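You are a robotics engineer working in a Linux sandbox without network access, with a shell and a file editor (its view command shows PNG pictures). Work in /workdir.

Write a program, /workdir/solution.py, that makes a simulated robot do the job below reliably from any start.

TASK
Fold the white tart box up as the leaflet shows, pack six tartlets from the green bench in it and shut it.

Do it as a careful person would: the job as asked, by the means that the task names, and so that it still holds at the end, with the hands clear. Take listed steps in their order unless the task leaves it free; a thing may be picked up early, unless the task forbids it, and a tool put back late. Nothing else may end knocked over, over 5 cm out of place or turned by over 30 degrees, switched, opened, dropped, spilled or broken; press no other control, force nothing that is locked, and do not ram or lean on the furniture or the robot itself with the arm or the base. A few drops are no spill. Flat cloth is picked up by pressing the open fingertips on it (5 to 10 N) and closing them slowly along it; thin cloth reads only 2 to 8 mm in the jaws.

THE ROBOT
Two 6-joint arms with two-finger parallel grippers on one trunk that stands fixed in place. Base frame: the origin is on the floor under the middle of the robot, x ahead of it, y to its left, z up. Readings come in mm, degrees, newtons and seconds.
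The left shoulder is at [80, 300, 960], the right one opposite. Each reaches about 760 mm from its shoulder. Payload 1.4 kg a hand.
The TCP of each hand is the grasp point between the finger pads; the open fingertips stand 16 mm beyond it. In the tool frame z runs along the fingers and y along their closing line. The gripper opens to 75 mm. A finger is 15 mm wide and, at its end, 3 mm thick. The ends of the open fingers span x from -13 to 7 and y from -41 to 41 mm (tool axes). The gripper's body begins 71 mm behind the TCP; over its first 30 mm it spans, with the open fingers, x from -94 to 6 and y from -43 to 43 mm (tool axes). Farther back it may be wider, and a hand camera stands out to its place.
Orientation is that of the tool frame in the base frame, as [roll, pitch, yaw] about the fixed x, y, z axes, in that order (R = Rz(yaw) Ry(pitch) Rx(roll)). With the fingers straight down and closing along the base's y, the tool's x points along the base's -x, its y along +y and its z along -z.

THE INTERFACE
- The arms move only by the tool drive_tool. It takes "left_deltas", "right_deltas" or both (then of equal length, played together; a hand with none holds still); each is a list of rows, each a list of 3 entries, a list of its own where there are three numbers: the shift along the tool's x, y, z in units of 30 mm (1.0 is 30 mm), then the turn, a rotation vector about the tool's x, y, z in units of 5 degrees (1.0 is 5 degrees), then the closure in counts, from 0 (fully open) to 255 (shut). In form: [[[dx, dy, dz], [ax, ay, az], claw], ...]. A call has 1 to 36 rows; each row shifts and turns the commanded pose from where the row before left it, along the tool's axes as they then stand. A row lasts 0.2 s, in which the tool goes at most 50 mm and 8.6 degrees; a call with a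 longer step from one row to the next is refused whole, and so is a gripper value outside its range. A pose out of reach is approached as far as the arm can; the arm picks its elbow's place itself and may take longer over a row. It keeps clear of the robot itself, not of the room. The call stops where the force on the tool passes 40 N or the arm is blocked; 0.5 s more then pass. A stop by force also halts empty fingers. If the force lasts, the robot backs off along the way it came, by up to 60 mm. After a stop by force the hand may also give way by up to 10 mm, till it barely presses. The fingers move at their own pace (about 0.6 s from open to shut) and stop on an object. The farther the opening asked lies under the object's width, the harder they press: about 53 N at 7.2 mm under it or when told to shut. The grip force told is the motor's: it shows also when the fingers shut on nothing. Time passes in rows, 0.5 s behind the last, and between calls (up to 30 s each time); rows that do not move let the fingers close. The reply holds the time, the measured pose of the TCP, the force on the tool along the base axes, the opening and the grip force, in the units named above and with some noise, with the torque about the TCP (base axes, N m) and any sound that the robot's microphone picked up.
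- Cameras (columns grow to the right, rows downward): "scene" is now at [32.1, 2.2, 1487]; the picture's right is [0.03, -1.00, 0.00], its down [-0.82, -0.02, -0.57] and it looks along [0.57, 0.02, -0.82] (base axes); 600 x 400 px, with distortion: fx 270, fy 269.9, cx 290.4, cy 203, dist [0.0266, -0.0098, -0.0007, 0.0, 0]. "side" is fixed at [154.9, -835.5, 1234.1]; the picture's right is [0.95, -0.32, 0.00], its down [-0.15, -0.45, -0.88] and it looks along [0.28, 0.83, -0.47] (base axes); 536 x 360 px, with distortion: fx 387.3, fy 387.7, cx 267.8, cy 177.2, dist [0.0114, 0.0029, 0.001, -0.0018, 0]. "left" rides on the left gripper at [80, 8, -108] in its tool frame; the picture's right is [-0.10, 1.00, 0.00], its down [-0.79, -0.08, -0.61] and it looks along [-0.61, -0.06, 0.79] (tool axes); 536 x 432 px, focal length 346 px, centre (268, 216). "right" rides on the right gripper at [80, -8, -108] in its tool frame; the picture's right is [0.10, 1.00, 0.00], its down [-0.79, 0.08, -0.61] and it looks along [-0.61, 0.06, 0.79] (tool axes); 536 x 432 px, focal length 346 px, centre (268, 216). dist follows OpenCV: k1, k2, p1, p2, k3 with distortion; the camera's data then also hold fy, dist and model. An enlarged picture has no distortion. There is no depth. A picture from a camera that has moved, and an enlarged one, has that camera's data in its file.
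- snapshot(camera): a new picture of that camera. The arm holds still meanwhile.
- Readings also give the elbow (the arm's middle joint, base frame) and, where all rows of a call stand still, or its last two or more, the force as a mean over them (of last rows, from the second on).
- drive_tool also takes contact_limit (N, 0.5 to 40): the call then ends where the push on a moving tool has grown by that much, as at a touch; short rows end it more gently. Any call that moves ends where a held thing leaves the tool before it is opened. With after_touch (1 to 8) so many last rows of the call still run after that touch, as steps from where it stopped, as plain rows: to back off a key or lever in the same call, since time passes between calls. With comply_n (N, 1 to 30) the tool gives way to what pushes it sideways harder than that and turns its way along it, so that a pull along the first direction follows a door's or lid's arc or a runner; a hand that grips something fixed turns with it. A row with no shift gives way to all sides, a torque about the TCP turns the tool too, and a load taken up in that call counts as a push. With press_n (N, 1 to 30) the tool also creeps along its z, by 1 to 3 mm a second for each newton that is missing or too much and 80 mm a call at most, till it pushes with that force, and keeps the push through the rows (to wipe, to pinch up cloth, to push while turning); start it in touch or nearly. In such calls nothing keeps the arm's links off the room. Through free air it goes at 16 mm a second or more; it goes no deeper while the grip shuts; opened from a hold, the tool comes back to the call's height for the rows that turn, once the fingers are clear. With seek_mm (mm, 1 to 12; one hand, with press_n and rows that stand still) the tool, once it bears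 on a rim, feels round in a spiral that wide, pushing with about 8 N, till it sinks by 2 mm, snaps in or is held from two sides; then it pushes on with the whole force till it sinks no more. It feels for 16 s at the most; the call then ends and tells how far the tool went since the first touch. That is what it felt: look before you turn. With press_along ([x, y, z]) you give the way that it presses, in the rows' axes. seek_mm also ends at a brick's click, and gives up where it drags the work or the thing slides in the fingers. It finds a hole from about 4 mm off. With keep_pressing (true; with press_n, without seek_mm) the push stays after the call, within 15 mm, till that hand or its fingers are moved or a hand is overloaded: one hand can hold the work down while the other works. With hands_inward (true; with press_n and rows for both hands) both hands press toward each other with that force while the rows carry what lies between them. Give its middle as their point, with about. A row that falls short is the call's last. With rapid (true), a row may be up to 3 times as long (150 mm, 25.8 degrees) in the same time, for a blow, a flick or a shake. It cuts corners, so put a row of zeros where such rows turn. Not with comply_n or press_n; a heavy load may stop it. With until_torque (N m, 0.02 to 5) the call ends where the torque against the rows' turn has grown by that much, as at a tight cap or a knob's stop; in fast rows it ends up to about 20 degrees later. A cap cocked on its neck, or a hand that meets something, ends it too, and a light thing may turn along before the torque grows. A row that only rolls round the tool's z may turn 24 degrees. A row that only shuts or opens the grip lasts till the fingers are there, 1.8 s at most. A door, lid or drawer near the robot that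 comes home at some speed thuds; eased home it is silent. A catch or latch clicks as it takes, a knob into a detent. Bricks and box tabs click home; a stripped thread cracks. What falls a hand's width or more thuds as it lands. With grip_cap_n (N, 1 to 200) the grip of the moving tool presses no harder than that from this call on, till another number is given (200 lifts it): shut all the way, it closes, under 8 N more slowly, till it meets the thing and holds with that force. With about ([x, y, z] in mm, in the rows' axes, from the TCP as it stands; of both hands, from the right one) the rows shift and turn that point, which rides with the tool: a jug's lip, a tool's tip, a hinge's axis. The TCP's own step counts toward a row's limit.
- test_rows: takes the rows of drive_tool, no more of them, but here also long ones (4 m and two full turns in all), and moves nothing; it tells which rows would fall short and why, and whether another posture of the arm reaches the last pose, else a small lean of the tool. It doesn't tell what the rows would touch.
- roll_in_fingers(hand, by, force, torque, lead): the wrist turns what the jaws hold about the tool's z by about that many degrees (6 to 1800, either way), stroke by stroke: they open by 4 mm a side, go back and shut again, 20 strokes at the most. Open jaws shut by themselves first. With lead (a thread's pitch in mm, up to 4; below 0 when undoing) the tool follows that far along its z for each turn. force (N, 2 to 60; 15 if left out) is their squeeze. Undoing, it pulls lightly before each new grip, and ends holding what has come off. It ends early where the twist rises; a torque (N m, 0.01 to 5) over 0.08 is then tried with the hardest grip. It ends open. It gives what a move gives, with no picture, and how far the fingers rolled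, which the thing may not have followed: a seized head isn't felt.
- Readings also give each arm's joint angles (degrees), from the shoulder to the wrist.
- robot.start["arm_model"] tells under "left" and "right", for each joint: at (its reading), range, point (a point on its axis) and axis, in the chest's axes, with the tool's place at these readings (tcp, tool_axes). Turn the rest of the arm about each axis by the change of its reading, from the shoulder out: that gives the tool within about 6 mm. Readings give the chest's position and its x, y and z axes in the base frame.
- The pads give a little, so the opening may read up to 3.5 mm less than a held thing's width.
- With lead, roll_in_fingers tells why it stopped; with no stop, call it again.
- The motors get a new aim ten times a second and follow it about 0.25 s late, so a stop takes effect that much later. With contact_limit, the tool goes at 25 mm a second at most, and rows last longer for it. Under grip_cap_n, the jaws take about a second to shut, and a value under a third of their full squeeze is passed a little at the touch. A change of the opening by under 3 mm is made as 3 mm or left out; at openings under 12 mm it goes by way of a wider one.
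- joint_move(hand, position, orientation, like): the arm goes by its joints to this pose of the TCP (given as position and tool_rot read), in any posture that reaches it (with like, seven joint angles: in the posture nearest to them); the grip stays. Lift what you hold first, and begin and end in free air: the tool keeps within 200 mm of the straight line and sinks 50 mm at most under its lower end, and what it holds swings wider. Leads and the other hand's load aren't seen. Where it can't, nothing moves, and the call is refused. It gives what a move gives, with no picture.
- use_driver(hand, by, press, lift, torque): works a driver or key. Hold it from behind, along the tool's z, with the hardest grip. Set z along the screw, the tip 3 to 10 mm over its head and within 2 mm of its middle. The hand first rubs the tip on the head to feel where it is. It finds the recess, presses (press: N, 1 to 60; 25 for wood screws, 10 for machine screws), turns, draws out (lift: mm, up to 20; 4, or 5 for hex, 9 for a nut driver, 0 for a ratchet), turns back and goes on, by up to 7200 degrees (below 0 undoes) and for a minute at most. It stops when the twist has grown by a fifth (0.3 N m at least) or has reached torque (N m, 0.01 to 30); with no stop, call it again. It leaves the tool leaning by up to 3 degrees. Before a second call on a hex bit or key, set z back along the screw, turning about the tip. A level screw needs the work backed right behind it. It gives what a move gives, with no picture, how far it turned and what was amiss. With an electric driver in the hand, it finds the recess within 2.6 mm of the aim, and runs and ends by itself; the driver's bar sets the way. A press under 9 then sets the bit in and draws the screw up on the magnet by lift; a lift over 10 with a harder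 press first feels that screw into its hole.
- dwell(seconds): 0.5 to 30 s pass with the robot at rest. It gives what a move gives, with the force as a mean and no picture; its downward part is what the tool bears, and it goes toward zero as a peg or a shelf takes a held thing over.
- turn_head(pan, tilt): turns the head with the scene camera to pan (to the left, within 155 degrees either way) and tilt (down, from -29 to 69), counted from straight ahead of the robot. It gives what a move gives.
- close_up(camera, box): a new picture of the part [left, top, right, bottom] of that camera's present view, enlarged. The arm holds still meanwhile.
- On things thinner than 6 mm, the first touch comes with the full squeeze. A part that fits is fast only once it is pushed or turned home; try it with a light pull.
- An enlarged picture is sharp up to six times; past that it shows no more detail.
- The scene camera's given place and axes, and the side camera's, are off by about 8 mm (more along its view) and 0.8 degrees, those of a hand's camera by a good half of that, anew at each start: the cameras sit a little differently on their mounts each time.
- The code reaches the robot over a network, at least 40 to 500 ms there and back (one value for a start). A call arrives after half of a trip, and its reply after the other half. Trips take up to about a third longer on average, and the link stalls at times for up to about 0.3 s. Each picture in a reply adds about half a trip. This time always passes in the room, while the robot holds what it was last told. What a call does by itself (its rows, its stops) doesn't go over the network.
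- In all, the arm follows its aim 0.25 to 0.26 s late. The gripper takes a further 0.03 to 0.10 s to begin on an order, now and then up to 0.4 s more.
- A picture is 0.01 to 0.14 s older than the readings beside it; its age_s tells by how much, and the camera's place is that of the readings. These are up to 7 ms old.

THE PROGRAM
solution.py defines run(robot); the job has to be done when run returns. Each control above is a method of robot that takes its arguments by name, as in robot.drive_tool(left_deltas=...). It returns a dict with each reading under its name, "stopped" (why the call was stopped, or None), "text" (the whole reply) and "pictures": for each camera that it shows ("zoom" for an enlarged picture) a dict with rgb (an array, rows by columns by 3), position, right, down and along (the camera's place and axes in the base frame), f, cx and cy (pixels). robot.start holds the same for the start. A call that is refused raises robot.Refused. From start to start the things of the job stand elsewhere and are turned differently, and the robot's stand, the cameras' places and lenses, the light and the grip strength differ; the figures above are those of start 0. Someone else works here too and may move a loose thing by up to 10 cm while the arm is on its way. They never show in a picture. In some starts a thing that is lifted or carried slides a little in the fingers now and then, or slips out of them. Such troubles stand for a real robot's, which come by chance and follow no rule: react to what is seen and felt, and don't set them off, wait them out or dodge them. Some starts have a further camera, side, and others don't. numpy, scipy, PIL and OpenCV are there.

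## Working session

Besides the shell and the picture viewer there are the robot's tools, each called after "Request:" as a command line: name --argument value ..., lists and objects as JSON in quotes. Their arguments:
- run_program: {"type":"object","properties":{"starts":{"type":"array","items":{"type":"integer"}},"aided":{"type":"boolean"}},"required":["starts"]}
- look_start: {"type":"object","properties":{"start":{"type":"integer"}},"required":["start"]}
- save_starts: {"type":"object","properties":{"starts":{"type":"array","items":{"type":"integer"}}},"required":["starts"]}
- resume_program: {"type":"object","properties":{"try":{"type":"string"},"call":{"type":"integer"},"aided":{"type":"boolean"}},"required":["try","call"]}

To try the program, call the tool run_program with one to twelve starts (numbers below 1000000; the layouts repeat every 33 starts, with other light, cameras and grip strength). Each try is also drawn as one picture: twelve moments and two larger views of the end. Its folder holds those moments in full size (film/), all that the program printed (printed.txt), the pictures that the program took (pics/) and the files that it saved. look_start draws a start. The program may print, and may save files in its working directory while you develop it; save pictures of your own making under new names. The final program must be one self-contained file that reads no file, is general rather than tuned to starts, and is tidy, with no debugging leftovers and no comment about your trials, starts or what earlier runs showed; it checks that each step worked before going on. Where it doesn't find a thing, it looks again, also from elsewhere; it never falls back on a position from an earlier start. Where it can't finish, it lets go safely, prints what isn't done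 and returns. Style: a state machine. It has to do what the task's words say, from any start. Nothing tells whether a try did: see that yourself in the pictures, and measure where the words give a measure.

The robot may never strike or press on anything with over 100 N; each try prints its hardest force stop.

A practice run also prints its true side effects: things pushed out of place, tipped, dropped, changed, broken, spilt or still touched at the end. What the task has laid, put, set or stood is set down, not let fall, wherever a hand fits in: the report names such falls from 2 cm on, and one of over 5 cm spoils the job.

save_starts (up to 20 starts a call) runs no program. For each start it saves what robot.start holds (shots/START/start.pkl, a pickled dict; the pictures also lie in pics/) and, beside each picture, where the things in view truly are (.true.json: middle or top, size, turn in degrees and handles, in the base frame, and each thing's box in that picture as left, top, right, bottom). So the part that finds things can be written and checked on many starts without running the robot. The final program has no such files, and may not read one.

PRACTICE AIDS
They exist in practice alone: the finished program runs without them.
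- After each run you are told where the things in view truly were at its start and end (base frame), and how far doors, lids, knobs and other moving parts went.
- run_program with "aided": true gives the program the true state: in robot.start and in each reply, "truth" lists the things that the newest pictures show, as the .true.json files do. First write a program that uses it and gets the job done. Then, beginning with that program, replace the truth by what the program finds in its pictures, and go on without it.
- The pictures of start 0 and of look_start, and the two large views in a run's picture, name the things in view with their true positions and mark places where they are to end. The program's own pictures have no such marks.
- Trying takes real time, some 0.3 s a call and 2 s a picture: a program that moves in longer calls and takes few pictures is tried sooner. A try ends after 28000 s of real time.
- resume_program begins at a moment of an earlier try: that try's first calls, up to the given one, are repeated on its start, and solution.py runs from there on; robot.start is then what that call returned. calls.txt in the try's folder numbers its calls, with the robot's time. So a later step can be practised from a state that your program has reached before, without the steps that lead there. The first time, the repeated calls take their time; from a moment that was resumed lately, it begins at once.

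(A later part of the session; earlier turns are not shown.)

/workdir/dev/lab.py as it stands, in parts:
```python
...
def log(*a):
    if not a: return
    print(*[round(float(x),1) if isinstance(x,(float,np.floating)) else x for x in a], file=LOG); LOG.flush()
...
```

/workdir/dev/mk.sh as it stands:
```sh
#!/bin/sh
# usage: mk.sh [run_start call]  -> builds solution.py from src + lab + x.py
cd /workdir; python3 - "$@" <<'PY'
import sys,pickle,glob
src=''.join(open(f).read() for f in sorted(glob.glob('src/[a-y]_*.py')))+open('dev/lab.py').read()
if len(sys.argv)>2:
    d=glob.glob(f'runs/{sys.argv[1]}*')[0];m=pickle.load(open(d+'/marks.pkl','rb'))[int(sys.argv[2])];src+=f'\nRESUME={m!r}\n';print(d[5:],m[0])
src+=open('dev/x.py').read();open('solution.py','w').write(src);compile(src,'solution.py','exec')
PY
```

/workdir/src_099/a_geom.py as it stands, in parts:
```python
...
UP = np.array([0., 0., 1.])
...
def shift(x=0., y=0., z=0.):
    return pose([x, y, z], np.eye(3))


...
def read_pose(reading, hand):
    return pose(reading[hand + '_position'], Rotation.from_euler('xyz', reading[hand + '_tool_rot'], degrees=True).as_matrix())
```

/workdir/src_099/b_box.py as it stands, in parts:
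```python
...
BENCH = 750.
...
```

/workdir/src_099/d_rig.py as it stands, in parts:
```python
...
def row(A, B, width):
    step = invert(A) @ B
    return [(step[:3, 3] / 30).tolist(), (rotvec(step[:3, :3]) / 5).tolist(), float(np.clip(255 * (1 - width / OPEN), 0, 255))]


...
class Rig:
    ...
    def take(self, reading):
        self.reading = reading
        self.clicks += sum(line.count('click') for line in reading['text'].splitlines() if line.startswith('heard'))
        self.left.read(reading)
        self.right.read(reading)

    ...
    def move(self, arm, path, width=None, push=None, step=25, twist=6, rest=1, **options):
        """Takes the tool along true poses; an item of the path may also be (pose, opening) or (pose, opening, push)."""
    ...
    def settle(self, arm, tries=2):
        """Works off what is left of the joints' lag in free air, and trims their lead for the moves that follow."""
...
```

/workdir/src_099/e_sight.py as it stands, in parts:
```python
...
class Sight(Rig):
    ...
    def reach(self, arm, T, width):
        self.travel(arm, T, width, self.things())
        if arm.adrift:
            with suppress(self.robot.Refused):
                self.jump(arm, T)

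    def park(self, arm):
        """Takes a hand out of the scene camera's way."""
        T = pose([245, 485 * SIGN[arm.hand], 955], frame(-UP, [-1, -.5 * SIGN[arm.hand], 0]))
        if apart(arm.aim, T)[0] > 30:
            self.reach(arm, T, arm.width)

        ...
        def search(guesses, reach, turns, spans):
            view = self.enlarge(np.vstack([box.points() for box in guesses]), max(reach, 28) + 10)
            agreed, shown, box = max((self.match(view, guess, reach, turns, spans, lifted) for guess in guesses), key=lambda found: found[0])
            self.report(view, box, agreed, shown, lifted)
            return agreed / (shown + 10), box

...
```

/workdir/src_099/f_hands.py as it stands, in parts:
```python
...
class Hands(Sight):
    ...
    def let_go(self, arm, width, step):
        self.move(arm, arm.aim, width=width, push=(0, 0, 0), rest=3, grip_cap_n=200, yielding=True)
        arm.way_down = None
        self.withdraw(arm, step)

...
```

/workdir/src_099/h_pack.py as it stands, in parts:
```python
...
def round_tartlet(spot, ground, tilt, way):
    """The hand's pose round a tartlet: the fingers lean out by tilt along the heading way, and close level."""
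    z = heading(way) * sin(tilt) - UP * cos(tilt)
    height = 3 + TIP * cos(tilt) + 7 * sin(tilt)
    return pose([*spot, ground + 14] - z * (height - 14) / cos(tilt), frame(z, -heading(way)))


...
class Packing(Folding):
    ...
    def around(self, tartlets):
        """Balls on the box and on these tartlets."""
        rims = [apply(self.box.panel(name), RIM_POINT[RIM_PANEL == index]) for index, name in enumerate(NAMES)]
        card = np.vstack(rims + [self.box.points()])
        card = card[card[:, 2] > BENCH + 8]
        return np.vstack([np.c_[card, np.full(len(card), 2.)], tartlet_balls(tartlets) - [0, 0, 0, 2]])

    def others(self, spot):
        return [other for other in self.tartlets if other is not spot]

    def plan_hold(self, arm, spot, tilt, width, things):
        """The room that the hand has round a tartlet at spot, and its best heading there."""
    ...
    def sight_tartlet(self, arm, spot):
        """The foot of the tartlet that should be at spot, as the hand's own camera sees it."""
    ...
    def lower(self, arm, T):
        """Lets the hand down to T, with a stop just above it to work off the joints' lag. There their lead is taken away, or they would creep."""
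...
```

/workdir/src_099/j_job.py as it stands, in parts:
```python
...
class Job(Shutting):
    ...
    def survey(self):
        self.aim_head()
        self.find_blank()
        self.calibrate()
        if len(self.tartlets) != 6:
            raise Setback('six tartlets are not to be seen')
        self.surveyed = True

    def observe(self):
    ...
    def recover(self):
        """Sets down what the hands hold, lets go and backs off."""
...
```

Request:
run_program --starts '[1,2,14,19]' --aided true

```text
start 1: the program ran to its end; ended at 1388 s after 1045 calls; force stops 0; side effects: tartlet broken; tartlet broken; tartlet broken; tartlet broken; picture: runs/100_start1/film.png
truly, at the start (base frame, mm): white tart box middle [448.0, -202.0, 751.0], turned 150.0 degrees; tartlet middle [623.0, 151.0, 760.0], turned 139.0 degrees; white tart box inside top [447.0, -204.0, 753.0], turned 150.0 degrees; tartlet middle [371.0, 73.0, 760.0], turned -89.0 degrees; tartlet middle [561.0, 40.0, 760.0], turned 91.0 degrees; tartlet middle [385.0, 154.0, 760.0], turned -71.0 degrees; tartlet middle [484.0, 44.0, 760.0], turned -24.0 degrees; tartlet middle [474.0, 154.0, 760.0], turned 26.0 degrees; white tart box right side middle [336.0, -138.0, 751.0], turned to 0.0 degrees (shut 90.0, open 0.0); white tart box right back ear middle [285.0, -228.0, 751.0], turned to 0.0 degrees (shut 90.0, open 0.0); white tart box right front ear middle [388.0, -47.0, 751.0], turned to -0.0 degrees (shut 90.0, open 0.0); white tart box back wall middle [396.0, -292.0, 751.0], turned to -0.0 degrees (shut 90.0, open 0.0); white tart box right lid wing middle [243.0, -322.0, 751.0], turned to 0.0 degrees (shut 90.0, open 0.0); white tart box front wall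 middle [499.0, -112.0, 751.0], turned to -0.0 degrees (shut 90.0, open 0.0); white tart box wall top middle [513.0, -88.0, 751.0], turned to -0.0 degrees (shut 90.0, open 0.0); white tart box inner wall middle [526.0, -64.0, 751.0], turned to -0.0 degrees (shut 90.0, open 0.0)
truly, at the end (base frame, mm): white tart box middle [448.0, -202.0, 751.0], turned 150.0 degrees; tartlet middle [627.0, 153.0, 760.0], turned 138.0 degrees; white tart box inside top [447.0, -204.0, 753.0], turned 150.0 degrees; tartlet middle [372.0, 76.0, 760.0], turned -82.0 degrees; tartlet middle [566.0, 40.0, 760.0], turned 91.0 degrees; tartlet middle [386.0, 153.0, 760.0], turned -73.0 degrees; tartlet middle [483.0, 44.0, 760.0], turned -32.0 degrees; tartlet middle [476.0, 154.0, 760.0], turned 26.0 degrees; white tart box lid flap middle [301.0, -460.0, 751.0], turned to 0.0 degrees (shut 90.0, open 0.0); white tart box lid middle [348.0, -378.0, 751.0], turned to -0.0 degrees (shut 90.0, open 0.0); white tart box right lid wing middle [243.0, -322.0, 751.0], turned to 0.0 degrees (shut 90.0, open 0.0); white tart box left lid wing middle [449.0, -439.0, 751.0], turned to 0.0 degrees (shut 90.0, open 0.0); white tart box back wall middle [396.0, -292.0, 751.0], turned to -0.0 degrees (shut 90.0, open 0.0); white tart box right back ear middle [285.0, -228.0, 751.0], turned to 0.0 degrees (shut 90.0, open 0.0); blue cooling block middle [325.0, 745.0, 785.0], turned 0.0 degrees; forked post middle [370.0, -780.0, 793.0], turned -90.0 degrees
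truly, parts that move: white tart box right side turns from 90 (shut) to 0 (open) degrees: 0 at the start, 0 to 0 on the way, 0 at the end; white tart box right back ear turns from 90 (shut) to 0 (open) degrees: 0 at the start, 0 to 0 on the way, 0 at the end; white tart box right front ear turns from 90 (shut) to 0 (open) degrees: -0 at the start, -0 to -0 on the way, -0 at the end; white tart box back wall turns from 90 (shut) to 0 (open) degrees: -0 at the start, -0 to -0 on the way, -0 at the end; white tart box right lid wing turns from 90 (shut) to 0 (open) degrees: 0 at the start, 0 to 0 on the way, 0 at the end; white tart box front wall turns from 90 (shut) to 0 (open) degrees: -0 at the start, -0 to -0 on the way, -0 at the end; white tart box wall top turns from 90 (shut) to 0 (open) degrees: -0 at the start, -0 to -0 on the way, -0 at the end; white tart box inner wall turns from 90 (shut) to 0 (open) degrees: -0 at the start, -0 to -0 on the way, -0 at the end

start 2: the program ran to its end; ended at 1351 s after 970 calls; force stops 0; side effects: tartlet broken; tartlet broken; tartlet broken; tartlet broken; tartlet broken; picture: runs/100_start2/film.png
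truly, at the start (base frame, mm): white tart box middle [498.0, -97.0, 751.0], turned 155.0 degrees; tartlet middle [509.0, 169.0, 760.0], turned 8.0 degrees; white tart box inside top [498.0, -98.0, 753.0], turned 155.0 degrees; tartlet middle [633.0, 124.0, 760.0], turned 95.0 degrees; tartlet middle [434.0, 290.0, 760.0], turned -71.0 degrees; tartlet middle [429.0, 132.0, 760.0], turned -114.0 degrees; tartlet middle [674.0, 217.0, 760.0], turned 90.0 degrees; tartlet middle [524.0, 272.0, 760.0], turned 36.0 degrees; white tart box right side middle [382.0, -43.0, 751.0], turned to 0.0 degrees (shut 90.0, open 0.0); white tart box right back ear middle [338.0, -137.0, 751.0], turned to 0.0 degrees (shut 90.0, open 0.0); white tart box right front ear middle [426.0, 52.0, 751.0], turned to -0.0 degrees (shut 90.0, open 0.0); white tart box right lid wing middle [305.0, -234.0, 751.0], turned to 0.0 degrees (shut 90.0, open 0.0); white tart box back wall middle [455.0, -191.0, 751.0], turned to -0.0 degrees (shut 90.0, open 0.0); white tart box front wall middle [542.0, -3.0, 751.0], turned to -0.0 degrees (shut 90.0, open 0.0); white tart box wall top middle [554.0, 23.0, 751.0], turned to -0.0 degrees (shut 90.0, open 0.0); white tart box lid middle [413.0, -280.0, 751.0], turned to -0.0 degrees (shut 90.0, open 0.0)
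truly, at the end (base frame, mm): white tart box middle [498.0, -97.0, 751.0], turned 155.0 degrees; tartlet middle [536.0, 180.0, 760.0], turned 2.0 degrees; white tart box inside top [498.0, -98.0, 753.0], turned 155.0 degrees; tartlet middle [636.0, 128.0, 760.0], turned 95.0 degrees; tartlet middle [436.0, 293.0, 760.0], turned -73.0 degrees; tartlet middle [429.0, 133.0, 760.0], turned -111.0 degrees; tartlet middle [678.0, 220.0, 760.0], turned 88.0 degrees; tartlet middle [527.0, 275.0, 760.0], turned 36.0 degrees; white tart box lid flap middle [374.0, -366.0, 751.0], turned to 0.0 degrees (shut 90.0, open 0.0); forked post middle [420.0, -680.0, 793.0], turned -90.0 degrees; white tart box lid middle [413.0, -280.0, 751.0], turned to -0.0 degrees (shut 90.0, open 0.0); white tart box right lid wing middle [305.0, -234.0, 751.0], turned to 0.0 degrees (shut 90.0, open 0.0); forked post middle [420.0, -750.0, 793.0], turned -90.0 degrees; white tart box left lid wing middle [519.0, -333.0, 751.0], turned to 0.0 degrees (shut 90.0, open 0.0); apple ring middle [523.0, -656.0, 760.0], turned -90.0 degrees; white tart box back wall middle [455.0, -191.0, 751.0], turned to -0.0 degrees (shut 90.0, open 0.0)
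truly, parts that move: white tart box right side turns from 90 (shut) to 0 (open) degrees: 0 at the start, 0 to 0 on the way, 0 at the end; white tart box right back ear turns from 90 (shut) to 0 (open) degrees: 0 at the start, 0 to 0 on the way, 0 at the end; white tart box right front ear turns from 90 (shut) to 0 (open) degrees: -0 at the start, -0 to -0 on the way, -0 at the end; white tart box right lid wing turns from 90 (shut) to 0 (open) degrees: 0 at the start, 0 to 0 on the way, 0 at the end; white tart box back wall turns from 90 (shut) to 0 (open) degrees: -0 at the start, -0 to -0 on the way, -0 at the end; white tart box front wall turns from 90 (shut) to 0 (open) degrees: -0 at the start, -0 to -0 on the way, -0 at the end; white tart box wall top turns from 90 (shut) to 0 (open) degrees: -0 at the start, -0 to -0 on the way, -0 at the end; white tart box lid turns from 90 (shut) to 0 (open) degrees: -0 at the start, -0 to -0 on the way, -0 at the end

start 14: the program ran to its end; ended at 1326 s after 1010 calls; force stops 0; side effects: tartlet broken; tartlet broken; picture: runs/100_start14/film.png
truly, at the start (base frame, mm): white tart box middle [346.0, -171.0, 751.0], turned 150.0 degrees; tartlet middle [390.0, 75.0, 760.0], turned -10.0 degrees; white tart box inside top [346.0, -173.0, 753.0], turned 150.0 degrees; tartlet middle [476.0, 140.0, 760.0], turned 94.0 degrees; tartlet middle [295.0, 68.0, 760.0], turned -92.0 degrees; tartlet middle [560.0, 89.0, 760.0], turned 62.0 degrees; tartlet middle [375.0, 153.0, 760.0], turned 41.0 degrees; tartlet middle [290.0, 192.0, 760.0], turned -80.0 degrees; white tart box right side middle [235.0, -107.0, 751.0], turned to 0.0 degrees (shut 90.0, open 0.0); white tart box front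 wall middle [398.0, -81.0, 751.0], turned to -0.0 degrees (shut 90.0, open 0.0); white tart box right front ear middle [287.0, -16.0, 751.0], turned to -0.0 degrees (shut 90.0, open 0.0); white tart box wall top middle [412.0, -57.0, 751.0], turned to -0.0 degrees (shut 90.0, open 0.0); white tart box inner wall middle [425.0, -33.0, 751.0], turned to -0.0 degrees (shut 90.0, open 0.0); white tart box back wall middle [295.0, -261.0, 751.0], turned to -0.0 degrees (shut 90.0, open 0.0); white tart box right back ear middle [184.0, -197.0, 751.0], turned to 0.0 degrees (shut 90.0, open 0.0); white tart box left side middle [458.0, -235.0, 751.0], turned to 0.0 degrees (shut 90.0, open 0.0)
truly, at the end (base frame, mm): white tart box middle [346.0, -171.0, 751.0], turned 150.0 degrees; tartlet middle [389.0, 84.0, 760.0], turned -5.0 degrees; white tart box inside top [346.0, -173.0, 753.0], turned 150.0 degrees; tartlet middle [479.0, 143.0, 760.0], turned 97.0 degrees; tartlet middle [297.0, 67.0, 760.0], turned -94.0 degrees; tartlet middle [563.0, 87.0, 760.0], turned 70.0 degrees; tartlet middle [375.0, 156.0, 760.0], turned 42.0 degrees; tartlet middle [292.0, 192.0, 760.0], turned -81.0 degrees; white tart box lid flap middle [199.0, -429.0, 751.0], turned to 0.0 degrees (shut 90.0, open 0.0); white tart box left lid wing middle [347.0, -408.0, 751.0], turned to 0.0 degrees (shut 90.0, open 0.0); white tart box lid middle [246.0, -347.0, 751.0], turned to -0.0 degrees (shut 90.0, open 0.0); white tart box right lid wing middle [142.0, -291.0, 751.0], turned to 0.0 degrees (shut 90.0, open 0.0); white tart box left back ear middle [407.0, -325.0, 751.0], turned to 0.0 degrees (shut 90.0, open 0.0); white tart box back wall middle [295.0, -261.0, 751.0], turned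 to -0.0 degrees (shut 90.0, open 0.0); blue cooling block middle [225.0, 745.0, 785.0], turned 0.0 degrees; forked post middle [270.0, -780.0, 793.0], turned -90.0 degrees
truly, parts that move: white tart box right side turns from 90 (shut) to 0 (open) degrees: 0 at the start, 0 to 0 on the way, 0 at the end; white tart box front wall turns from 90 (shut) to 0 (open) degrees: -0 at the start, -0 to -0 on the way, -0 at the end; white tart box right front ear turns from 90 (shut) to 0 (open) degrees: -0 at the start, -0 to -0 on the way, -0 at the end; white tart box wall top turns from 90 (shut) to 0 (open) degrees: -0 at the start, -0 to -0 on the way, -0 at the end; white tart box inner wall turns from 90 (shut) to 0 (open) degrees: -0 at the start, -0 to -0 on the way, -0 at the end; white tart box back wall turns from 90 (shut) to 0 (open) degrees: -0 at the start, -0 to -0 on the way, -0 at the end; white tart box right back ear turns from 90 (shut) to 0 (open) degrees: 0 at the start, 0 to 0 on the way, 0 at the end; white tart box left side turns from 90 (shut) to 0 (open) degrees: 0 at the start, 0 to 0 on the way, 0 at the end

start 19: the program ran to its end; ended at 1514 s after 1008 calls; force stops 0; side effects: tartlet broken; tartlet broken; tartlet broken; tartlet broken; tartlet broken; picture: runs/100_start19/film.png
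truly, at the start (base frame, mm): white tart box middle [511.0, -299.0, 751.0], turned 156.0 degrees; tartlet middle [451.0, 75.0, 760.0], turned -56.0 degrees; white tart box inside top [511.0, -300.0, 753.0], turned 156.0 degrees; tartlet middle [619.0, 86.0, 760.0], turned 105.0 degrees; tartlet middle [615.0, -47.0, 760.0], turned 91.0 degrees; tartlet middle [538.0, 74.0, 760.0], turned 40.0 degrees; tartlet middle [450.0, -40.0, 760.0], turned -59.0 degrees; tartlet middle [533.0, -22.0, 760.0], turned -8.0 degrees; white tart box right side middle [394.0, -246.0, 751.0], turned to 0.0 degrees (shut 90.0, open 0.0); white tart box right front ear middle [437.0, -150.0, 751.0], turned to -0.0 degrees (shut 90.0, open 0.0); white tart box right back ear middle [352.0, -340.0, 751.0], turned to 0.0 degrees (shut 90.0, open 0.0); white tart box front wall middle [554.0, -204.0, 751.0], turned to -0.0 degrees (shut 90.0, open 0.0); white tart box back wall middle [469.0, -393.0, 751.0], turned to -0.0 degrees (shut 90.0, open 0.0); white tart box wall top middle [566.0, -179.0, 751.0], turned to -0.0 degrees (shut 90.0, open 0.0); white tart box inner wall middle [577.0, -154.0, 751.0], turned to -0.0 degrees (shut 90.0, open 0.0); white tart box right lid wing middle [319.0, -437.0, 751.0], turned to 0.0 degrees (shut 90.0, open 0.0)
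truly, at the end (base frame, mm): white tart box middle [511.0, -299.0, 751.0], turned 156.0 degrees; tartlet middle [455.0, 75.0, 760.0], turned -59.0 degrees; white tart box inside top [511.0, -300.0, 753.0], turned 156.0 degrees; tartlet middle [622.0, 88.0, 760.0], turned 106.0 degrees; tartlet middle [619.0, -49.0, 760.0], turned 89.0 degrees; tartlet middle [537.0, 71.0, 760.0], turned 51.0 degrees; tartlet middle [453.0, -41.0, 760.0], turned -62.0 degrees; tartlet middle [540.0, -22.0, 760.0], turned -7.0 degrees; white tart box right lid wing middle [319.0, -437.0, 751.0], turned to 0.0 degrees (shut 90.0, open 0.0); white tart box lid flap middle [390.0, -569.0, 751.0], turned to 0.0 degrees (shut 90.0, open 0.0); white tart box right back ear middle [352.0, -340.0, 751.0], turned to 0.0 degrees (shut 90.0, open 0.0); white tart box lid middle [428.0, -483.0, 751.0], turned to -0.0 degrees (shut 90.0, open 0.0); blue cooling block middle [375.0, 645.0, 785.0], turned 0.0 degrees; white tart box back wall middle [469.0, -393.0, 751.0], turned to -0.0 degrees (shut 90.0, open 0.0); white carrier base middle [170.0, 750.0, 805.0], turned 0.0 degrees; white tart box right side middle [394.0, -246.0, 751.0], turned to 0.0 degrees (shut 90.0, open 0.0)
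truly, parts that move: white tart box right side turns from 90 (shut) to 0 (open) degrees: 0 at the start, 0 to 0 on the way, 0 at the end; white tart box right front ear turns from 90 (shut) to 0 (open) degrees: -0 at the start, -0 to -0 on the way, -0 at the end; white tart box right back ear turns from 90 (shut) to 0 (open) degrees: 0 at the start, 0 to 0 on the way, 0 at the end; white tart box front wall turns from 90 (shut) to 0 (open) degrees: -0 at the start, -0 to -0 on the way, -0 at the end; white tart box back wall turns from 90 (shut) to 0 (open) degrees: -0 at the start, -0 to -0 on the way, -0 at the end; white tart box wall top turns from 90 (shut) to 0 (open) degrees: -0 at the start, -0 to -0 on the way, -0 at the end; white tart box inner wall turns from 90 (shut) to 0 (open) degrees: -0 at the start, -0 to -0 on the way, -0 at the end; white tart box right lid wing turns from 90 (shut) to 0 (open) degrees: 0 at the start, 0 to 0 on the way, 0 at the end
```

```bash
cd /workdir; for s in 1 2 14 19; do echo "== $s"; grep -E "^(B|C|setback|FAILED)" runs/100_start$s/log.txt | cut -c1-260; grep -c "held thing" runs/100_start$s/log.txt; done
```

```text
== 1
B1 left 24 [559.  38.] 41.6/4.5 41.6/4.1 41.8/3.8 42.8/2.0 41.8/2.3 41.2/2.5 42.4/1.4 42.2/1.7 43.2/1.1 41.4/2.0 42.0/1.7 41.2/2.3 41.2/1.4 41.4/1.6 41.2/2.2 41.4/1.4 42.0/1.4 42.2/2.5 42.0/1.0 41.8/2.0 42.0/1.8 41.8/1.6 41.6/2.1 42.8/1.3 41.8/1.9 41.8/2.0 41.
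B2 left 31 [621.8 147.9] 42.8/0.6 41.8/1.7 41.8/0.9 41.8/2.0 41.8/1.8 41.8/1.4 41.8/2.0 41.6/1.4 41.6/1.5 41.6/1.5 41.6/2.3 41.8/1.4 41.8/1.6 41.8/1.6 41.8/1.9 41.8/1.8 41.8/1.4 41.8/1.5 41.8/1.6 41.8/2.0 41.8/1.6 41.8/1.5 41.8/1.7 41.8/1.3 41.8/1.5 41.8/1.5 4
C left 0 [385.5 152.3] 44.2/2.6 42.2/3.2 45.2/1.1 43.6/2.9 45.0/1.6 45.4/1.4 43.8/0.7 42.4/2.3 44.4/0.7 43.6/1.1 43.8/1.1 42.2/2.2 44.4/0.3 43.6/1.2 44.4/0.4 43.6/1.4 44.4/0.8 44.4/1.0 43.8/0.7 44.0/0.8 44.0/0.9 43.2/1.5 44.0/0.5 43.2/0.9 43.6/1.1 44.4/0.7 43.
B3 left 0 [473.8 151.3] 42.8/3.3 42.4/1.1 41.2/1.3 42.4/0.4 41.2/0.8 41.2/2.0 42.4/0.5 41.2/1.9 42.4/1.1 41.2/1.0 42.4/1.6 40.8/1.8 41.2/1.2 42.2/0.9 41.4/1.8 41.2/1.2 41.2/1.5 42.4/0.8 40.8/2.0 41.2/0.8 41.0/1.3 42.4/1.0 40.8/1.6 41.2/1.9 42.2/0.8 40.8/1.6 41
B2 right 0 [370.5  73.1] 42.8/0.8 42.8/0.9 41.4/1.9 41.6/1.5 42.8/0.9 42.8/0.9 41.4/1.5 41.6/1.8 42.8/1.0 42.8/0.5 43.2/0.9 41.2/1.7 41.2/1.9 41.4/0.8 41.2/1.7 41.2/1.2 41.2/2.5 41.4/3.0 41.4/3.1 44.2/0.1 41.4/1.9 42.8/0.6 43.2/2.3 41.2/2.9 41.4/2.0 44.2/0.0 4
B1 left 0 [482.7  43.1] 42.6/3.1 41.8/3.3 42.0/3.9 41.8/3.7 42.4/2.8 42.8/1.4 41.6/2.5 41.6/1.7 42.8/1.2 41.6/2.1 42.2/1.4 42.0/1.7 41.2/2.0 42.0/1.3 42.0/1.8 41.6/2.0 42.8/1.6 41.6/2.2 41.8/1.6 41.6/2.1 42.0/2.6 41.6/2.7 42.8/2.3 41.8/1.6 41.6/2.9 41.6/2.6 42
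190
== 2
B1 left 31 [625.  112.4] 43.2/2.8 41.5/3.9 41.5/4.4 42.9/2.8 41.8/3.5 43.2/3.0 41.8/4.2 43.2/2.6 42.9/0.8 41.5/1.7 41.8/1.2 42.9/0.8 42.9/0.8 41.5/1.3 41.5/1.4 42.6/1.1 42.9/0.7 42.9/0.5 43.2/0.7 41.5/1.3 42.9/0.9 42.9/0.2 43.2/0.6 41.5/0.7 42.6/0.8 42.9/0.9 4
B2 left 0 [432.  279.9] 41.8/3.8 41.8/3.5 42.9/0.3 42.9/0.7 43.2/0.9 41.8/1.3 42.9/1.3 43.2/0.9 41.8/1.5 42.9/1.1 43.2/0.7 41.5/1.8 42.9/0.4 42.9/0.9 43.2/0.5 41.8/1.7 42.9/1.1 43.2/1.0 41.8/1.5 43.2/1.0 41.5/1.6 42.6/1.0 42.9/1.0 42.9/1.2 42.9/1.6 42.9/1.1 43
C left 0 [520.5 260.5] 44.4/1.6 44.7/1.6 44.1/2.0 43.8/2.4 43.8/1.1 44.1/0.6 44.4/0.7 43.8/1.2 43.8/0.8 44.1/1.3 44.1/1.3 44.4/1.2 43.5/1.0 43.8/0.9 43.2/1.1 43.5/1.1 43.5/1.0 43.8/0.9 43.2/1.2 44.4/0.7 42.3/1.0 44.4/0.6 43.8/0.1 43.8/0.8 42.9/0.8 44.1/0.7 43.
B3 left 0 [423.4 123.8] 40.9/3.9 42.6/2.6 40.3/4.8 41.5/4.2 41.5/4.5 42.6/1.0 42.3/0.9 42.6/0.8 42.6/0.5 42.3/0.9 42.3/0.5 42.6/0.0 42.6/0.8 42.3/0.3 42.6/0.9 42.6/0.6 42.6/1.0 42.6/0.4 42.6/0.8 42.3/0.2 42.9/0.1 43.5/0.0 43.2/0.6 42.3/1.0 42.6/0.7 42.9/0.1 43
B2 left 38 [668.2 204.1] 42.9/2.6 41.8/4.0 43.5/1.7 42.0/3.6 43.5/2.2 42.6/2.4 41.8/3.4 41.8/2.8 41.8/3.1 41.8/3.6 41.8/3.1 41.8/3.7 41.8/3.4 41.8/3.7 49.3/0.0 42.6/0.6 42.9/1.4 43.2/0.7 41.8/1.2 42.9/0.9 43.2/0.9 41.8/1.6 42.9/1.2 42.9/0.7 41.5/0.8 42.9/1.8 4
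B1 left 0 [503.8 159.3] 41.8/4.1 43.2/2.4 41.8/2.9 43.2/1.9 42.9/2.7 43.2/2.4 41.8/4.2 43.2/1.7 41.8/3.5 43.2/1.9 42.3/3.1 42.9/2.1 43.2/2.5 42.6/2.7 43.2/3.0 42.0/2.8 41.8/3.0 43.2/1.9 41.8/2.7 43.2/2.0 41.8/2.9 43.2/1.8 42.9/2.2 43.2/2.0 42.6/0.2 42.9/0.5 42
152
== 14
B1 left 0 [376.5 149.1] 42.9/2.7 43.5/2.7 42.0/3.0 43.5/2.0 42.0/3.3 43.5/2.5 42.3/3.6 41.8/3.4 43.2/2.4 42.9/0.7 42.9/0.6 42.9/0.8 43.2/0.7 43.2/0.6 41.2/1.3 42.6/1.9 41.2/2.2 44.1/0.4 42.9/0.7 43.2/0.6 42.6/0.6 42.9/0.4 42.9/0.7 42.9/0.3 43.2/0.7 44.1/0.1 43
B2 right 0 [295.6  65.4] 42.6/2.7 42.6/2.6 42.9/2.6 42.6/3.2 42.3/2.7 42.6/2.8 43.2/2.3 42.9/2.1 42.6/2.8 42.6/2.7 42.9/2.6 42.6/2.5 42.3/2.3 42.9/3.1 42.6/2.9 42.6/2.6 42.3/2.9 42.6/2.8 42.6/2.5 42.3/2.7 42.9/2.6 42.6/3.2 42.6/2.7 42.3/3.2 42.6/2.9 42.6/3.2 4
C left 24 [560.5  84.2] 44.7/2.0 44.4/1.7 44.1/2.0 43.5/2.1 42.9/3.0 44.9/1.7 43.8/1.1 44.1/0.9 44.4/0.6 44.4/0.7 43.5/1.3 42.9/1.0 44.1/0.9 44.1/0.5 43.2/1.3 43.5/0.5 42.9/1.3 44.1/0.6 43.5/1.2 43.5/0.9 42.9/1.3 43.2/0.9 43.8/0.1 43.8/0.6 43.2/0.7 44.4/0.1 43
B3 left 0 [292.  188.3] 41.5/4.1 41.5/3.4 42.6/2.7 42.6/1.4 41.2/1.3 42.6/2.2 42.9/2.2 41.2/2.1 42.6/2.1 42.9/2.3 41.2/2.2 42.6/2.4 42.9/2.6 41.2/2.5 42.6/2.5 42.9/1.9 41.2/2.8 42.6/2.4 42.9/2.5 41.2/2.5 42.6/2.6 42.9/2.2 41.2/2.2 42.3/1.1 42.6/2.4 42.6/2.8 42
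B2 left 0 [477.  135.6] 42.6/2.7 42.6/2.5 42.3/3.3 42.9/2.5 42.6/3.0 42.6/3.2 42.9/3.2 41.8/3.1 42.6/2.9 42.6/2.3 42.3/2.7 42.0/2.9 42.6/2.2 43.2/2.2 42.9/2.6 42.0/3.3 42.6/2.3 42.3/2.4 42.9/2.8 41.8/3.3 42.6/2.9 42.6/2.7 42.9/2.6 42.0/2.9 42.6/3.1 42.6/2.8 42
B1 right 0 [391.   71.4] 41.5/3.7 42.9/3.7 43.2/2.8 41.5/3.5 42.9/2.6 43.2/2.0 41.5/3.7 42.9/2.4 43.5/3.1 42.6/2.8 42.9/2.5 43.5/2.5 41.8/3.3 43.2/2.9 41.8/3.5 43.2/2.1 41.8/3.1 43.2/3.1 41.8/3.3 43.2/2.4 41.8/3.3 43.2/2.2 41.2/4.0 41.8/3.2 43.2/2.0 41.5/3.4 4
170
== 19
B1 left 0 [538.3  71.2] 43.5/2.2 42.9/2.6 43.5/2.3 42.4/3.2 42.4/2.7 42.9/2.9 43.2/1.4 42.4/2.7 42.4/3.0 42.1/2.8 43.5/2.7 42.1/3.2 42.1/2.9 42.9/1.2 43.2/1.1 41.6/1.6 42.9/2.6 43.2/0.9 41.9/1.7 43.2/2.3 41.9/1.5 43.2/0.9 42.1/1.5 43.5/2.0 42.7/1.3 42.9/0.4 43
B2 left 31 [619.1  83.4] 41.9/3.2 41.9/3.1 41.6/3.3 41.6/3.2 41.6/2.7 43.5/1.8 42.7/2.2 41.9/3.1 41.6/3.9 41.6/3.2 42.4/2.9 41.6/3.2 42.9/2.6 42.9/1.1 42.9/0.3 43.2/0.2 42.9/0.9 43.2/0.4 44.0/0.1 42.9/1.0 43.2/0.6 42.4/0.7 44.3/0.1 44.0/0.0 44.0/0.0 42.9/0.8 4
C right 38 [615.8 -48.3] 44.3/1.7 44.8/2.1 44.3/1.7 42.7/2.9 44.0/1.9 44.6/2.0 44.0/2.2 44.6/1.8 43.7/1.0 43.7/0.7 43.7/0.6 42.9/1.2 43.2/0.5 44.3/0.6 44.3/0.6 43.5/1.0 43.5/0.9 43.7/0.6 42.9/0.5 43.2/0.7 43.2/1.1 43.5/1.2 43.5/1.2 43.5/0.4 44.3/0.1 44.3/0.3 4
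B3 left 0 [451.8  72.1] 41.6/4.0 42.1/3.7 41.9/3.4 41.6/3.6 41.6/3.6 41.3/3.6 42.1/3.7 41.9/3.9 42.4/0.9 42.7/0.7 40.8/1.9 41.3/1.2 42.4/1.1 42.7/0.6 42.7/0.8 42.4/0.9 42.4/1.5 42.7/0.3 42.7/0.7 41.0/1.2 42.1/0.7 42.4/0.8 42.4/1.2 42.7/0.7 40.8/2.1 41.0/1.3 42
B2 right 0 [451.2 -41.5] 42.4/3.3 42.9/2.7 41.9/4.2 41.9/3.7 42.4/3.2 42.4/3.3 42.9/3.0 41.9/3.5 41.6/3.7 41.6/3.1 42.4/2.6 42.9/0.5 43.2/1.0 43.2/0.6 41.6/2.0 42.9/0.8 43.2/0.9 42.9/1.6 42.9/0.4 43.2/0.6 41.3/1.5 41.6/1.5 42.9/0.7 42.9/0.5 43.2/1.1 43.2/1.0 4
B1 right 24 [534.2 -23.9] 41.6/3.8 43.2/2.4 42.7/1.4 42.9/0.5 43.2/0.8 42.9/0.7 43.2/0.9 43.2/0.6 41.6/1.0 42.9/1.3 43.2/1.0 43.2/1.0 41.9/1.6 42.9/0.6 43.2/1.1 41.6/1.6 42.7/1.8 42.9/1.0 42.9/0.7 43.2/1.1 41.9/1.5 42.9/0.3 43.2/0.5 41.3/1.7 41.9/1.5 42.9/1.4 
171
```

```bash
cd /workdir; for s in 14 2; do echo "== $s"; grep -E "^(B|C|setback|FAILED)|held thing" runs/100_start$s/log.txt | sed -E 's/.*stopped in row ([0-9]+) \((.).*/\1\2/' | awk '/^[BC]/{print "  <- " $1,$2; print $0; next}{printf "%s ", $0}' | cut -c1-420; done; sed -n '/^16[0-9] /p' runs/100_start14/calls.txt | head -12
```

```text
== 14
5l 2l 2l 4l 3l 4l 5l 3l 4l 3l 1l 3l 4l 3l 3l 4l 4l 4l 4l 3l 3l 3l 3l 3l 4l 3l   <- B1 left
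B1 left 0 [376.5 149.1] 42.9/2.7 43.5/2.7 42.0/3.0 43.5/2.0 42.0/3.3 43.5/2.5 42.3/3.6 41.8/3.4 43.2/2.4 42.9/0.7 42.9/0.6 42.9/0.8 43.2/0.7 43.2/0.6 41.2/1.3 42.6/1.9 41.2/2.2 44.1/0.4 42.9/0.7 43.2/0.6 42.6/0.6 42.9/0.4 42.9/0.7 42.9/0.3 43.2/0.7 44.1/0.1 43.2/0.3 43.2/0.8 42.6/0.6 42.9/0.6 42.9/0.9 42.9/0.7 43.2/0.6 43.2/0.6 44.1/0.0 42.9/0.1
8r 7r 7r 7r 7r 7r 7r 7r 7r 7r 7r 7r 7r 7r 8r 7r 7r 7r 7r 7r 7r 7r 7r 3r 5r 7r 7r 7r 7r 3r 5r 7r 7r 7r 8r 7r 7r   <- B2 right
B2 right 0 [295.6  65.4] 42.6/2.7 42.6/2.6 42.9/2.6 42.6/3.2 42.3/2.7 42.6/2.8 43.2/2.3 42.9/2.1 42.6/2.8 42.6/2.7 42.9/2.6 42.6/2.5 42.3/2.3 42.9/3.1 42.6/2.9 42.6/2.6 42.3/2.9 42.6/2.8 42.6/2.5 42.3/2.7 42.9/2.6 42.6/3.2 42.6/2.7 42.3/3.2 42.6/2.9 42.6/3.2 42.9/3.0 42.6/2.8 42.6/2.8 42.9/2.5 42.6/2.9 42.6/3.0 42.9/2.7 42.6/2.8 42.6/2.7 42.0/2.9
6l 5l 5l 5l 7l 5l 7l 4l 4l 4l 3l 5l 5l 4l 4l 4l 3l 5l 4l 4l 1l 2l   <- C left
C left 24 [560.5  84.2] 44.7/2.0 44.4/1.7 44.1/2.0 43.5/2.1 42.9/3.0 44.9/1.7 43.8/1.1 44.1/0.9 44.4/0.6 44.4/0.7 43.5/1.3 42.9/1.0 44.1/0.9 44.1/0.5 43.2/1.3 43.5/0.5 42.9/1.3 44.1/0.6 43.5/1.2 43.5/0.9 42.9/1.3 43.2/0.9 43.8/0.1 43.8/0.6 43.2/0.7 44.4/0.1 43.8/1.2 44.1/0.5 43.2/0.7 43.5/0.3 43.8/1.4 42.9/1.6 44.1/0.7 43.5/1.9 43.8/2.1 44.1/1.3
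3l 2l 2l 3l 3l 2l 3l 3l 3l 3l 3l 2l 3l 3l 1l 3l 2l 3l 3l 3l 3l 3l   <- B3 left
B3 left 0 [292.  188.3] 41.5/4.1 41.5/3.4 42.6/2.7 42.6/1.4 41.2/1.3 42.6/2.2 42.9/2.2 41.2/2.1 42.6/2.1 42.9/2.3 41.2/2.2 42.6/2.4 42.9/2.6 41.2/2.5 42.6/2.5 42.9/1.9 41.2/2.8 42.6/2.4 42.9/2.5 41.2/2.5 42.6/2.6 42.9/2.2 41.2/2.2 42.3/1.1 42.6/2.4 42.6/2.8 42.9/0.0 43.8/0.2 43.8/0.1 43.8/0.1 42.9/0.3 42.3/1.5 42.6/1.9 42.9/2.7 43.5/0.0 42.9/0.5
7l 7l 7l 3l 5l 7l 7l 3l 5l 7l 7l 7l 7l 7l 7l 4l 4l 7l 7l 7l 7l 7l 7l 7l 7l 7l 7l 7l 7l 4l 4l 7l 7l 7l 7l 7l 7l 7l 7l   <- B2 left
B2 left 0 [477.  135.6] 42.6/2.7 42.6/2.5 42.3/3.3 42.9/2.5 42.6/3.0 42.6/3.2 42.9/3.2 41.8/3.1 42.6/2.9 42.6/2.3 42.3/2.7 42.0/2.9 42.6/2.2 43.2/2.2 42.9/2.6 42.0/3.3 42.6/2.3 42.3/2.4 42.9/2.8 41.8/3.3 42.6/2.9 42.6/2.7 42.9/2.6 42.0/2.9 42.6/3.1 42.6/2.8 42.3/3.7 42.9/2.9 42.6/3.0 42.3/3.0 42.9/2.3 42.0/3.0 42.6/2.7 42.6/3.1 42.3/2.6 42.3/3.2
3r 4r 3r 3r 2r 3r 4r 3r 3r 3r 3r 3r 2r 3r 1r 3r 4r 3r 3r 2r 4r 4r 3r 3r   <- B1 right
B1 right 0 [391.   71.4] 41.5/3.7 42.9/3.7 43.2/2.8 41.5/3.5 42.9/2.6 43.2/2.0 41.5/3.7 42.9/2.4 43.5/3.1 42.6/2.8 42.9/2.5 43.5/2.5 41.8/3.3 43.2/2.9 41.8/3.5 43.2/2.1 41.8/3.1 43.2/3.1 41.8/3.3 43.2/2.4 41.8/3.3 43.2/2.2 41.2/4.0 41.8/3.2 43.2/2.0 41.5/3.4 42.9/2.2 43.5/2.4 41.8/3.3 43.2/2.2 41.5/3.8 42.6/2.5 42.9/2.3 43.5/2.1 41.8/2.9 43.2/1.6
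== 2
2l 2l 4l 3l 2l 2l 3l 3l 4l 3l 3l 3l 3l 4l 4l 2l 3l 4l 5l 3l 3l 3l 4l 5l 2l 3l 3l 3l 3l 4l 2l 3l   <- B1 left
B1 left 31 [625.  112.4] 43.2/2.8 41.5/3.9 41.5/4.4 42.9/2.8 41.8/3.5 43.2/3.0 41.8/4.2 43.2/2.6 42.9/0.8 41.5/1.7 41.8/1.2 42.9/0.8 42.9/0.8 41.5/1.3 41.5/1.4 42.6/1.1 42.9/0.7 42.9/0.5 43.2/0.7 41.5/1.3 42.9/0.9 42.9/0.2 43.2/0.6 41.5/0.7 42.6/0.8 42.9/0.9 42.9/1.0 43.2/1.2 41.5/1.5 41.5/1.5 42.6/0.8 42.9/0.8 42.9/0.2 43.2/0.1 41.5/1.4 42.6/0.9
7l 7l 6l 8l 8l 6l 8l 8l 6l 8l 8l 6l 8l 8l 8l 7l 8l 8l 6l 8l 6l 7l 8l 8l 7l 8l 8l 7l 8l 8l 8l 5l 7l 8l 8l 6l   <- B2 left
B2 left 0 [432.  279.9] 41.8/3.8 41.8/3.5 42.9/0.3 42.9/0.7 43.2/0.9 41.8/1.3 42.9/1.3 43.2/0.9 41.8/1.5 42.9/1.1 43.2/0.7 41.5/1.8 42.9/0.4 42.9/0.9 43.2/0.5 41.8/1.7 42.9/1.1 43.2/1.0 41.8/1.5 43.2/1.0 41.5/1.6 42.6/1.0 42.9/1.0 42.9/1.2 42.9/1.6 42.9/1.1 43.2/0.8 41.5/1.1 42.9/1.4 42.9/0.9 43.2/0.8 41.5/1.6 42.9/0.9 42.9/0.2 43.2/0.7 41.8/1.1
6l 6l 5l 8l 5l 4l 3l 5l 4l 5l 4l 5l 4l 6l 4l 4l 4l 3l 1l 5l 4l 4l 6l 4l 5l 2l 5l 4l 5l 4l   <- C left
C left 0 [520.5 260.5] 44.4/1.6 44.7/1.6 44.1/2.0 43.8/2.4 43.8/1.1 44.1/0.6 44.4/0.7 43.8/1.2 43.8/0.8 44.1/1.3 44.1/1.3 44.4/1.2 43.5/1.0 43.8/0.9 43.2/1.1 43.5/1.1 43.5/1.0 43.8/0.9 43.2/1.2 44.4/0.7 42.3/1.0 44.4/0.6 43.8/0.1 43.8/0.8 42.9/0.8 44.1/0.7 43.2/0.4 44.4/0.2 44.1/1.0 44.1/0.9 43.2/0.8 43.5/0.9 42.9/1.0 44.1/1.1 43.8/0.8 43.8/0.8
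3l 3l 3l 3l   <- B3 left
B3 left 0 [423.4 123.8] 40.9/3.9 42.6/2.6 40.3/4.8 41.5/4.2 41.5/4.5 42.6/1.0 42.3/0.9 42.6/0.8 42.6/0.5 42.3/0.9 42.3/0.5 42.6/0.0 42.6/0.8 42.3/0.3 42.6/0.9 42.6/0.6 42.6/1.0 42.6/0.4 42.6/0.8 42.3/0.2 42.9/0.1 43.5/0.0 43.2/0.6 42.3/1.0 42.6/0.7 42.9/0.1 43.5/0.0 42.3/0.9 42.6/1.2 42.6/1.5 42.3/0.1 42.6/0.4 42.6/0.4 42.6/0.0 42.3/1.0 42.6/0.3
8l 7l 6l 7l 6l 7l 7l 6l 6l 6l 6l 7l 7l 8l 6l 7l 8l 7l 7l 8l 6l 6l 7l 8l 6l 7l 8l 7l   <- B2 left
B2 left 38 [668.2 204.1] 42.9/2.6 41.8/4.0 43.5/1.7 42.0/3.6 43.5/2.2 42.6/2.4 41.8/3.4 41.8/2.8 41.8/3.1 41.8/3.6 41.8/3.1 41.8/3.7 41.8/3.4 41.8/3.7 49.3/0.0 42.6/0.6 42.9/1.4 43.2/0.7 41.8/1.2 42.9/0.9 43.2/0.9 41.8/1.6 42.9/1.2 42.9/0.7 41.5/0.8 42.9/1.8 42.9/1.4 42.0/1.6 43.2/1.1 41.8/1.7 42.9/1.0 42.9/1.0 41.5/2.0 42.9/1.4 42.9/0.8 43.2/0.9
2l 4l 2l 3l 2l 3l 2l 3l 3l 2l 2l 4l 1l 4l 1l 3l 2l 3l 3l 5l 3l 3l   <- B1 left
B1 left 0 [503.8 159.3] 41.8/4.1 43.2/2.4 41.8/2.9 43.2/1.9 42.9/2.7 43.2/2.4 41.8/4.2 43.2/1.7 41.8/3.5 43.2/1.9 42.3/3.1 42.9/2.1 43.2/2.5 42.6/2.7 43.2/3.0 42.0/2.8 41.8/3.0 43.2/1.9 41.8/2.7 43.2/2.0 41.8/2.9 43.2/1.8 42.9/2.2 43.2/2.0 42.6/0.2 42.9/0.5 42.9/1.0 43.2/1.0 43.2/0.1 41.5/1.6 42.6/0.8 42.6/0.3 42.6/0.1 42.6/0.2 42.6/0.0 42.6/0.0
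160 202.4 s drive_tool
161 204.4 s drive_tool
162 205.6 s drive_tool
163 207.2 s drive_tool
164 208.0 s drive_tool
165 209.2 s drive_tool
166 210.4 s drive_tool
167 211.9 s drive_tool
168 212.7 s drive_tool
169 214.2 s drive_tool
```

```bash
cd /workdir; cat > dev/x.py <<'EOF'
class X(Lab,Job):
    def raw(s,arm,widths,**kw):
        rows=[row(np.eye(4),np.eye(4),w) for w in widths]
        s.take(s.robot._r.drive_tool(**{arm.hand+'_deltas':rows},**kw)); st=s.reading['stopped']; arm.width=widths[-1]
        if st:
            for each in s.left,s.right: each.command,each.adrift=read_pose(s.reading,each.hand),True
        return (f"[{re.search(r'[0-9]+',st)[0]}]" if st else '')+f'{arm.opening:.1f}/{arm.squeeze:.1f}'
    def main(s):
        s.survey(); s.observe()
        dice=np.random.default_rng(1)
        methods=['D','E','F','A','D','G']
        for spot in list(s.tartlets):
            things=s.around(s.others(spot)); plans=[]
            for arm in s.left,s.right:
                for tilt in (0,8,16,24,31,38,43):
                    room,way=s.plan_hold(arm,spot,tilt,68,things)
                    if room>2: plans.append((min(room,6)-tilt/30,len(plans),arm,tilt,way))
            if not plans: continue
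            _,_,arm,tilt,way=max(plans); m=methods.pop(0)
            try:
                s.reach(arm,shift(z=42)@round_tartlet(spot,BENCH,tilt,way),68); s.settle(arm)
                foot=s.sight_tartlet(arm,spot); T=round_tartlet(foot[:2],foot[2],tilt,way); s.lower(arm,T)
                out=[]
                for i in range(26):
                    w0=(55,68)[i%2]
                    o=s.raw(arm,[w0]*2,grip_cap_n=200); o=o[:3] if o[0]=='[' else ''
                    s.move(arm,T@shift(y=dice.uniform(-2,2)),rest=0,yielding=True)
                    if m=='D': o+=s.raw(arm,[50]*2)[:-4]+'>'+s.raw(arm,[45.5]*2)
                    if m=='E': o+=s.raw(arm,[48.5]*2)[:-4]+'>'+s.raw(arm,[44.5]*2)
                    if m=='F': o+=s.raw(arm,[45]*3)
                    if m=='A': o+=s.raw(arm,[41.5]*12,grip_cap_n=1.7)
                    if m=='G': o+=s.raw(arm,[45]*10,grip_cap_n=1.7)
                    o+='>'+s.raw(arm,[arm.width]*2)
                    out.append(o)
                log(m,arm.hand,tilt,spot,'  '.join(out))
                s.let_go(arm,60,62*UP); s.park(arm)
            except Setback as e:
                log('setback',e); s.recover(); s.park(arm)
EOF
sh dev/mk.sh
```

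```text
(no output)
```

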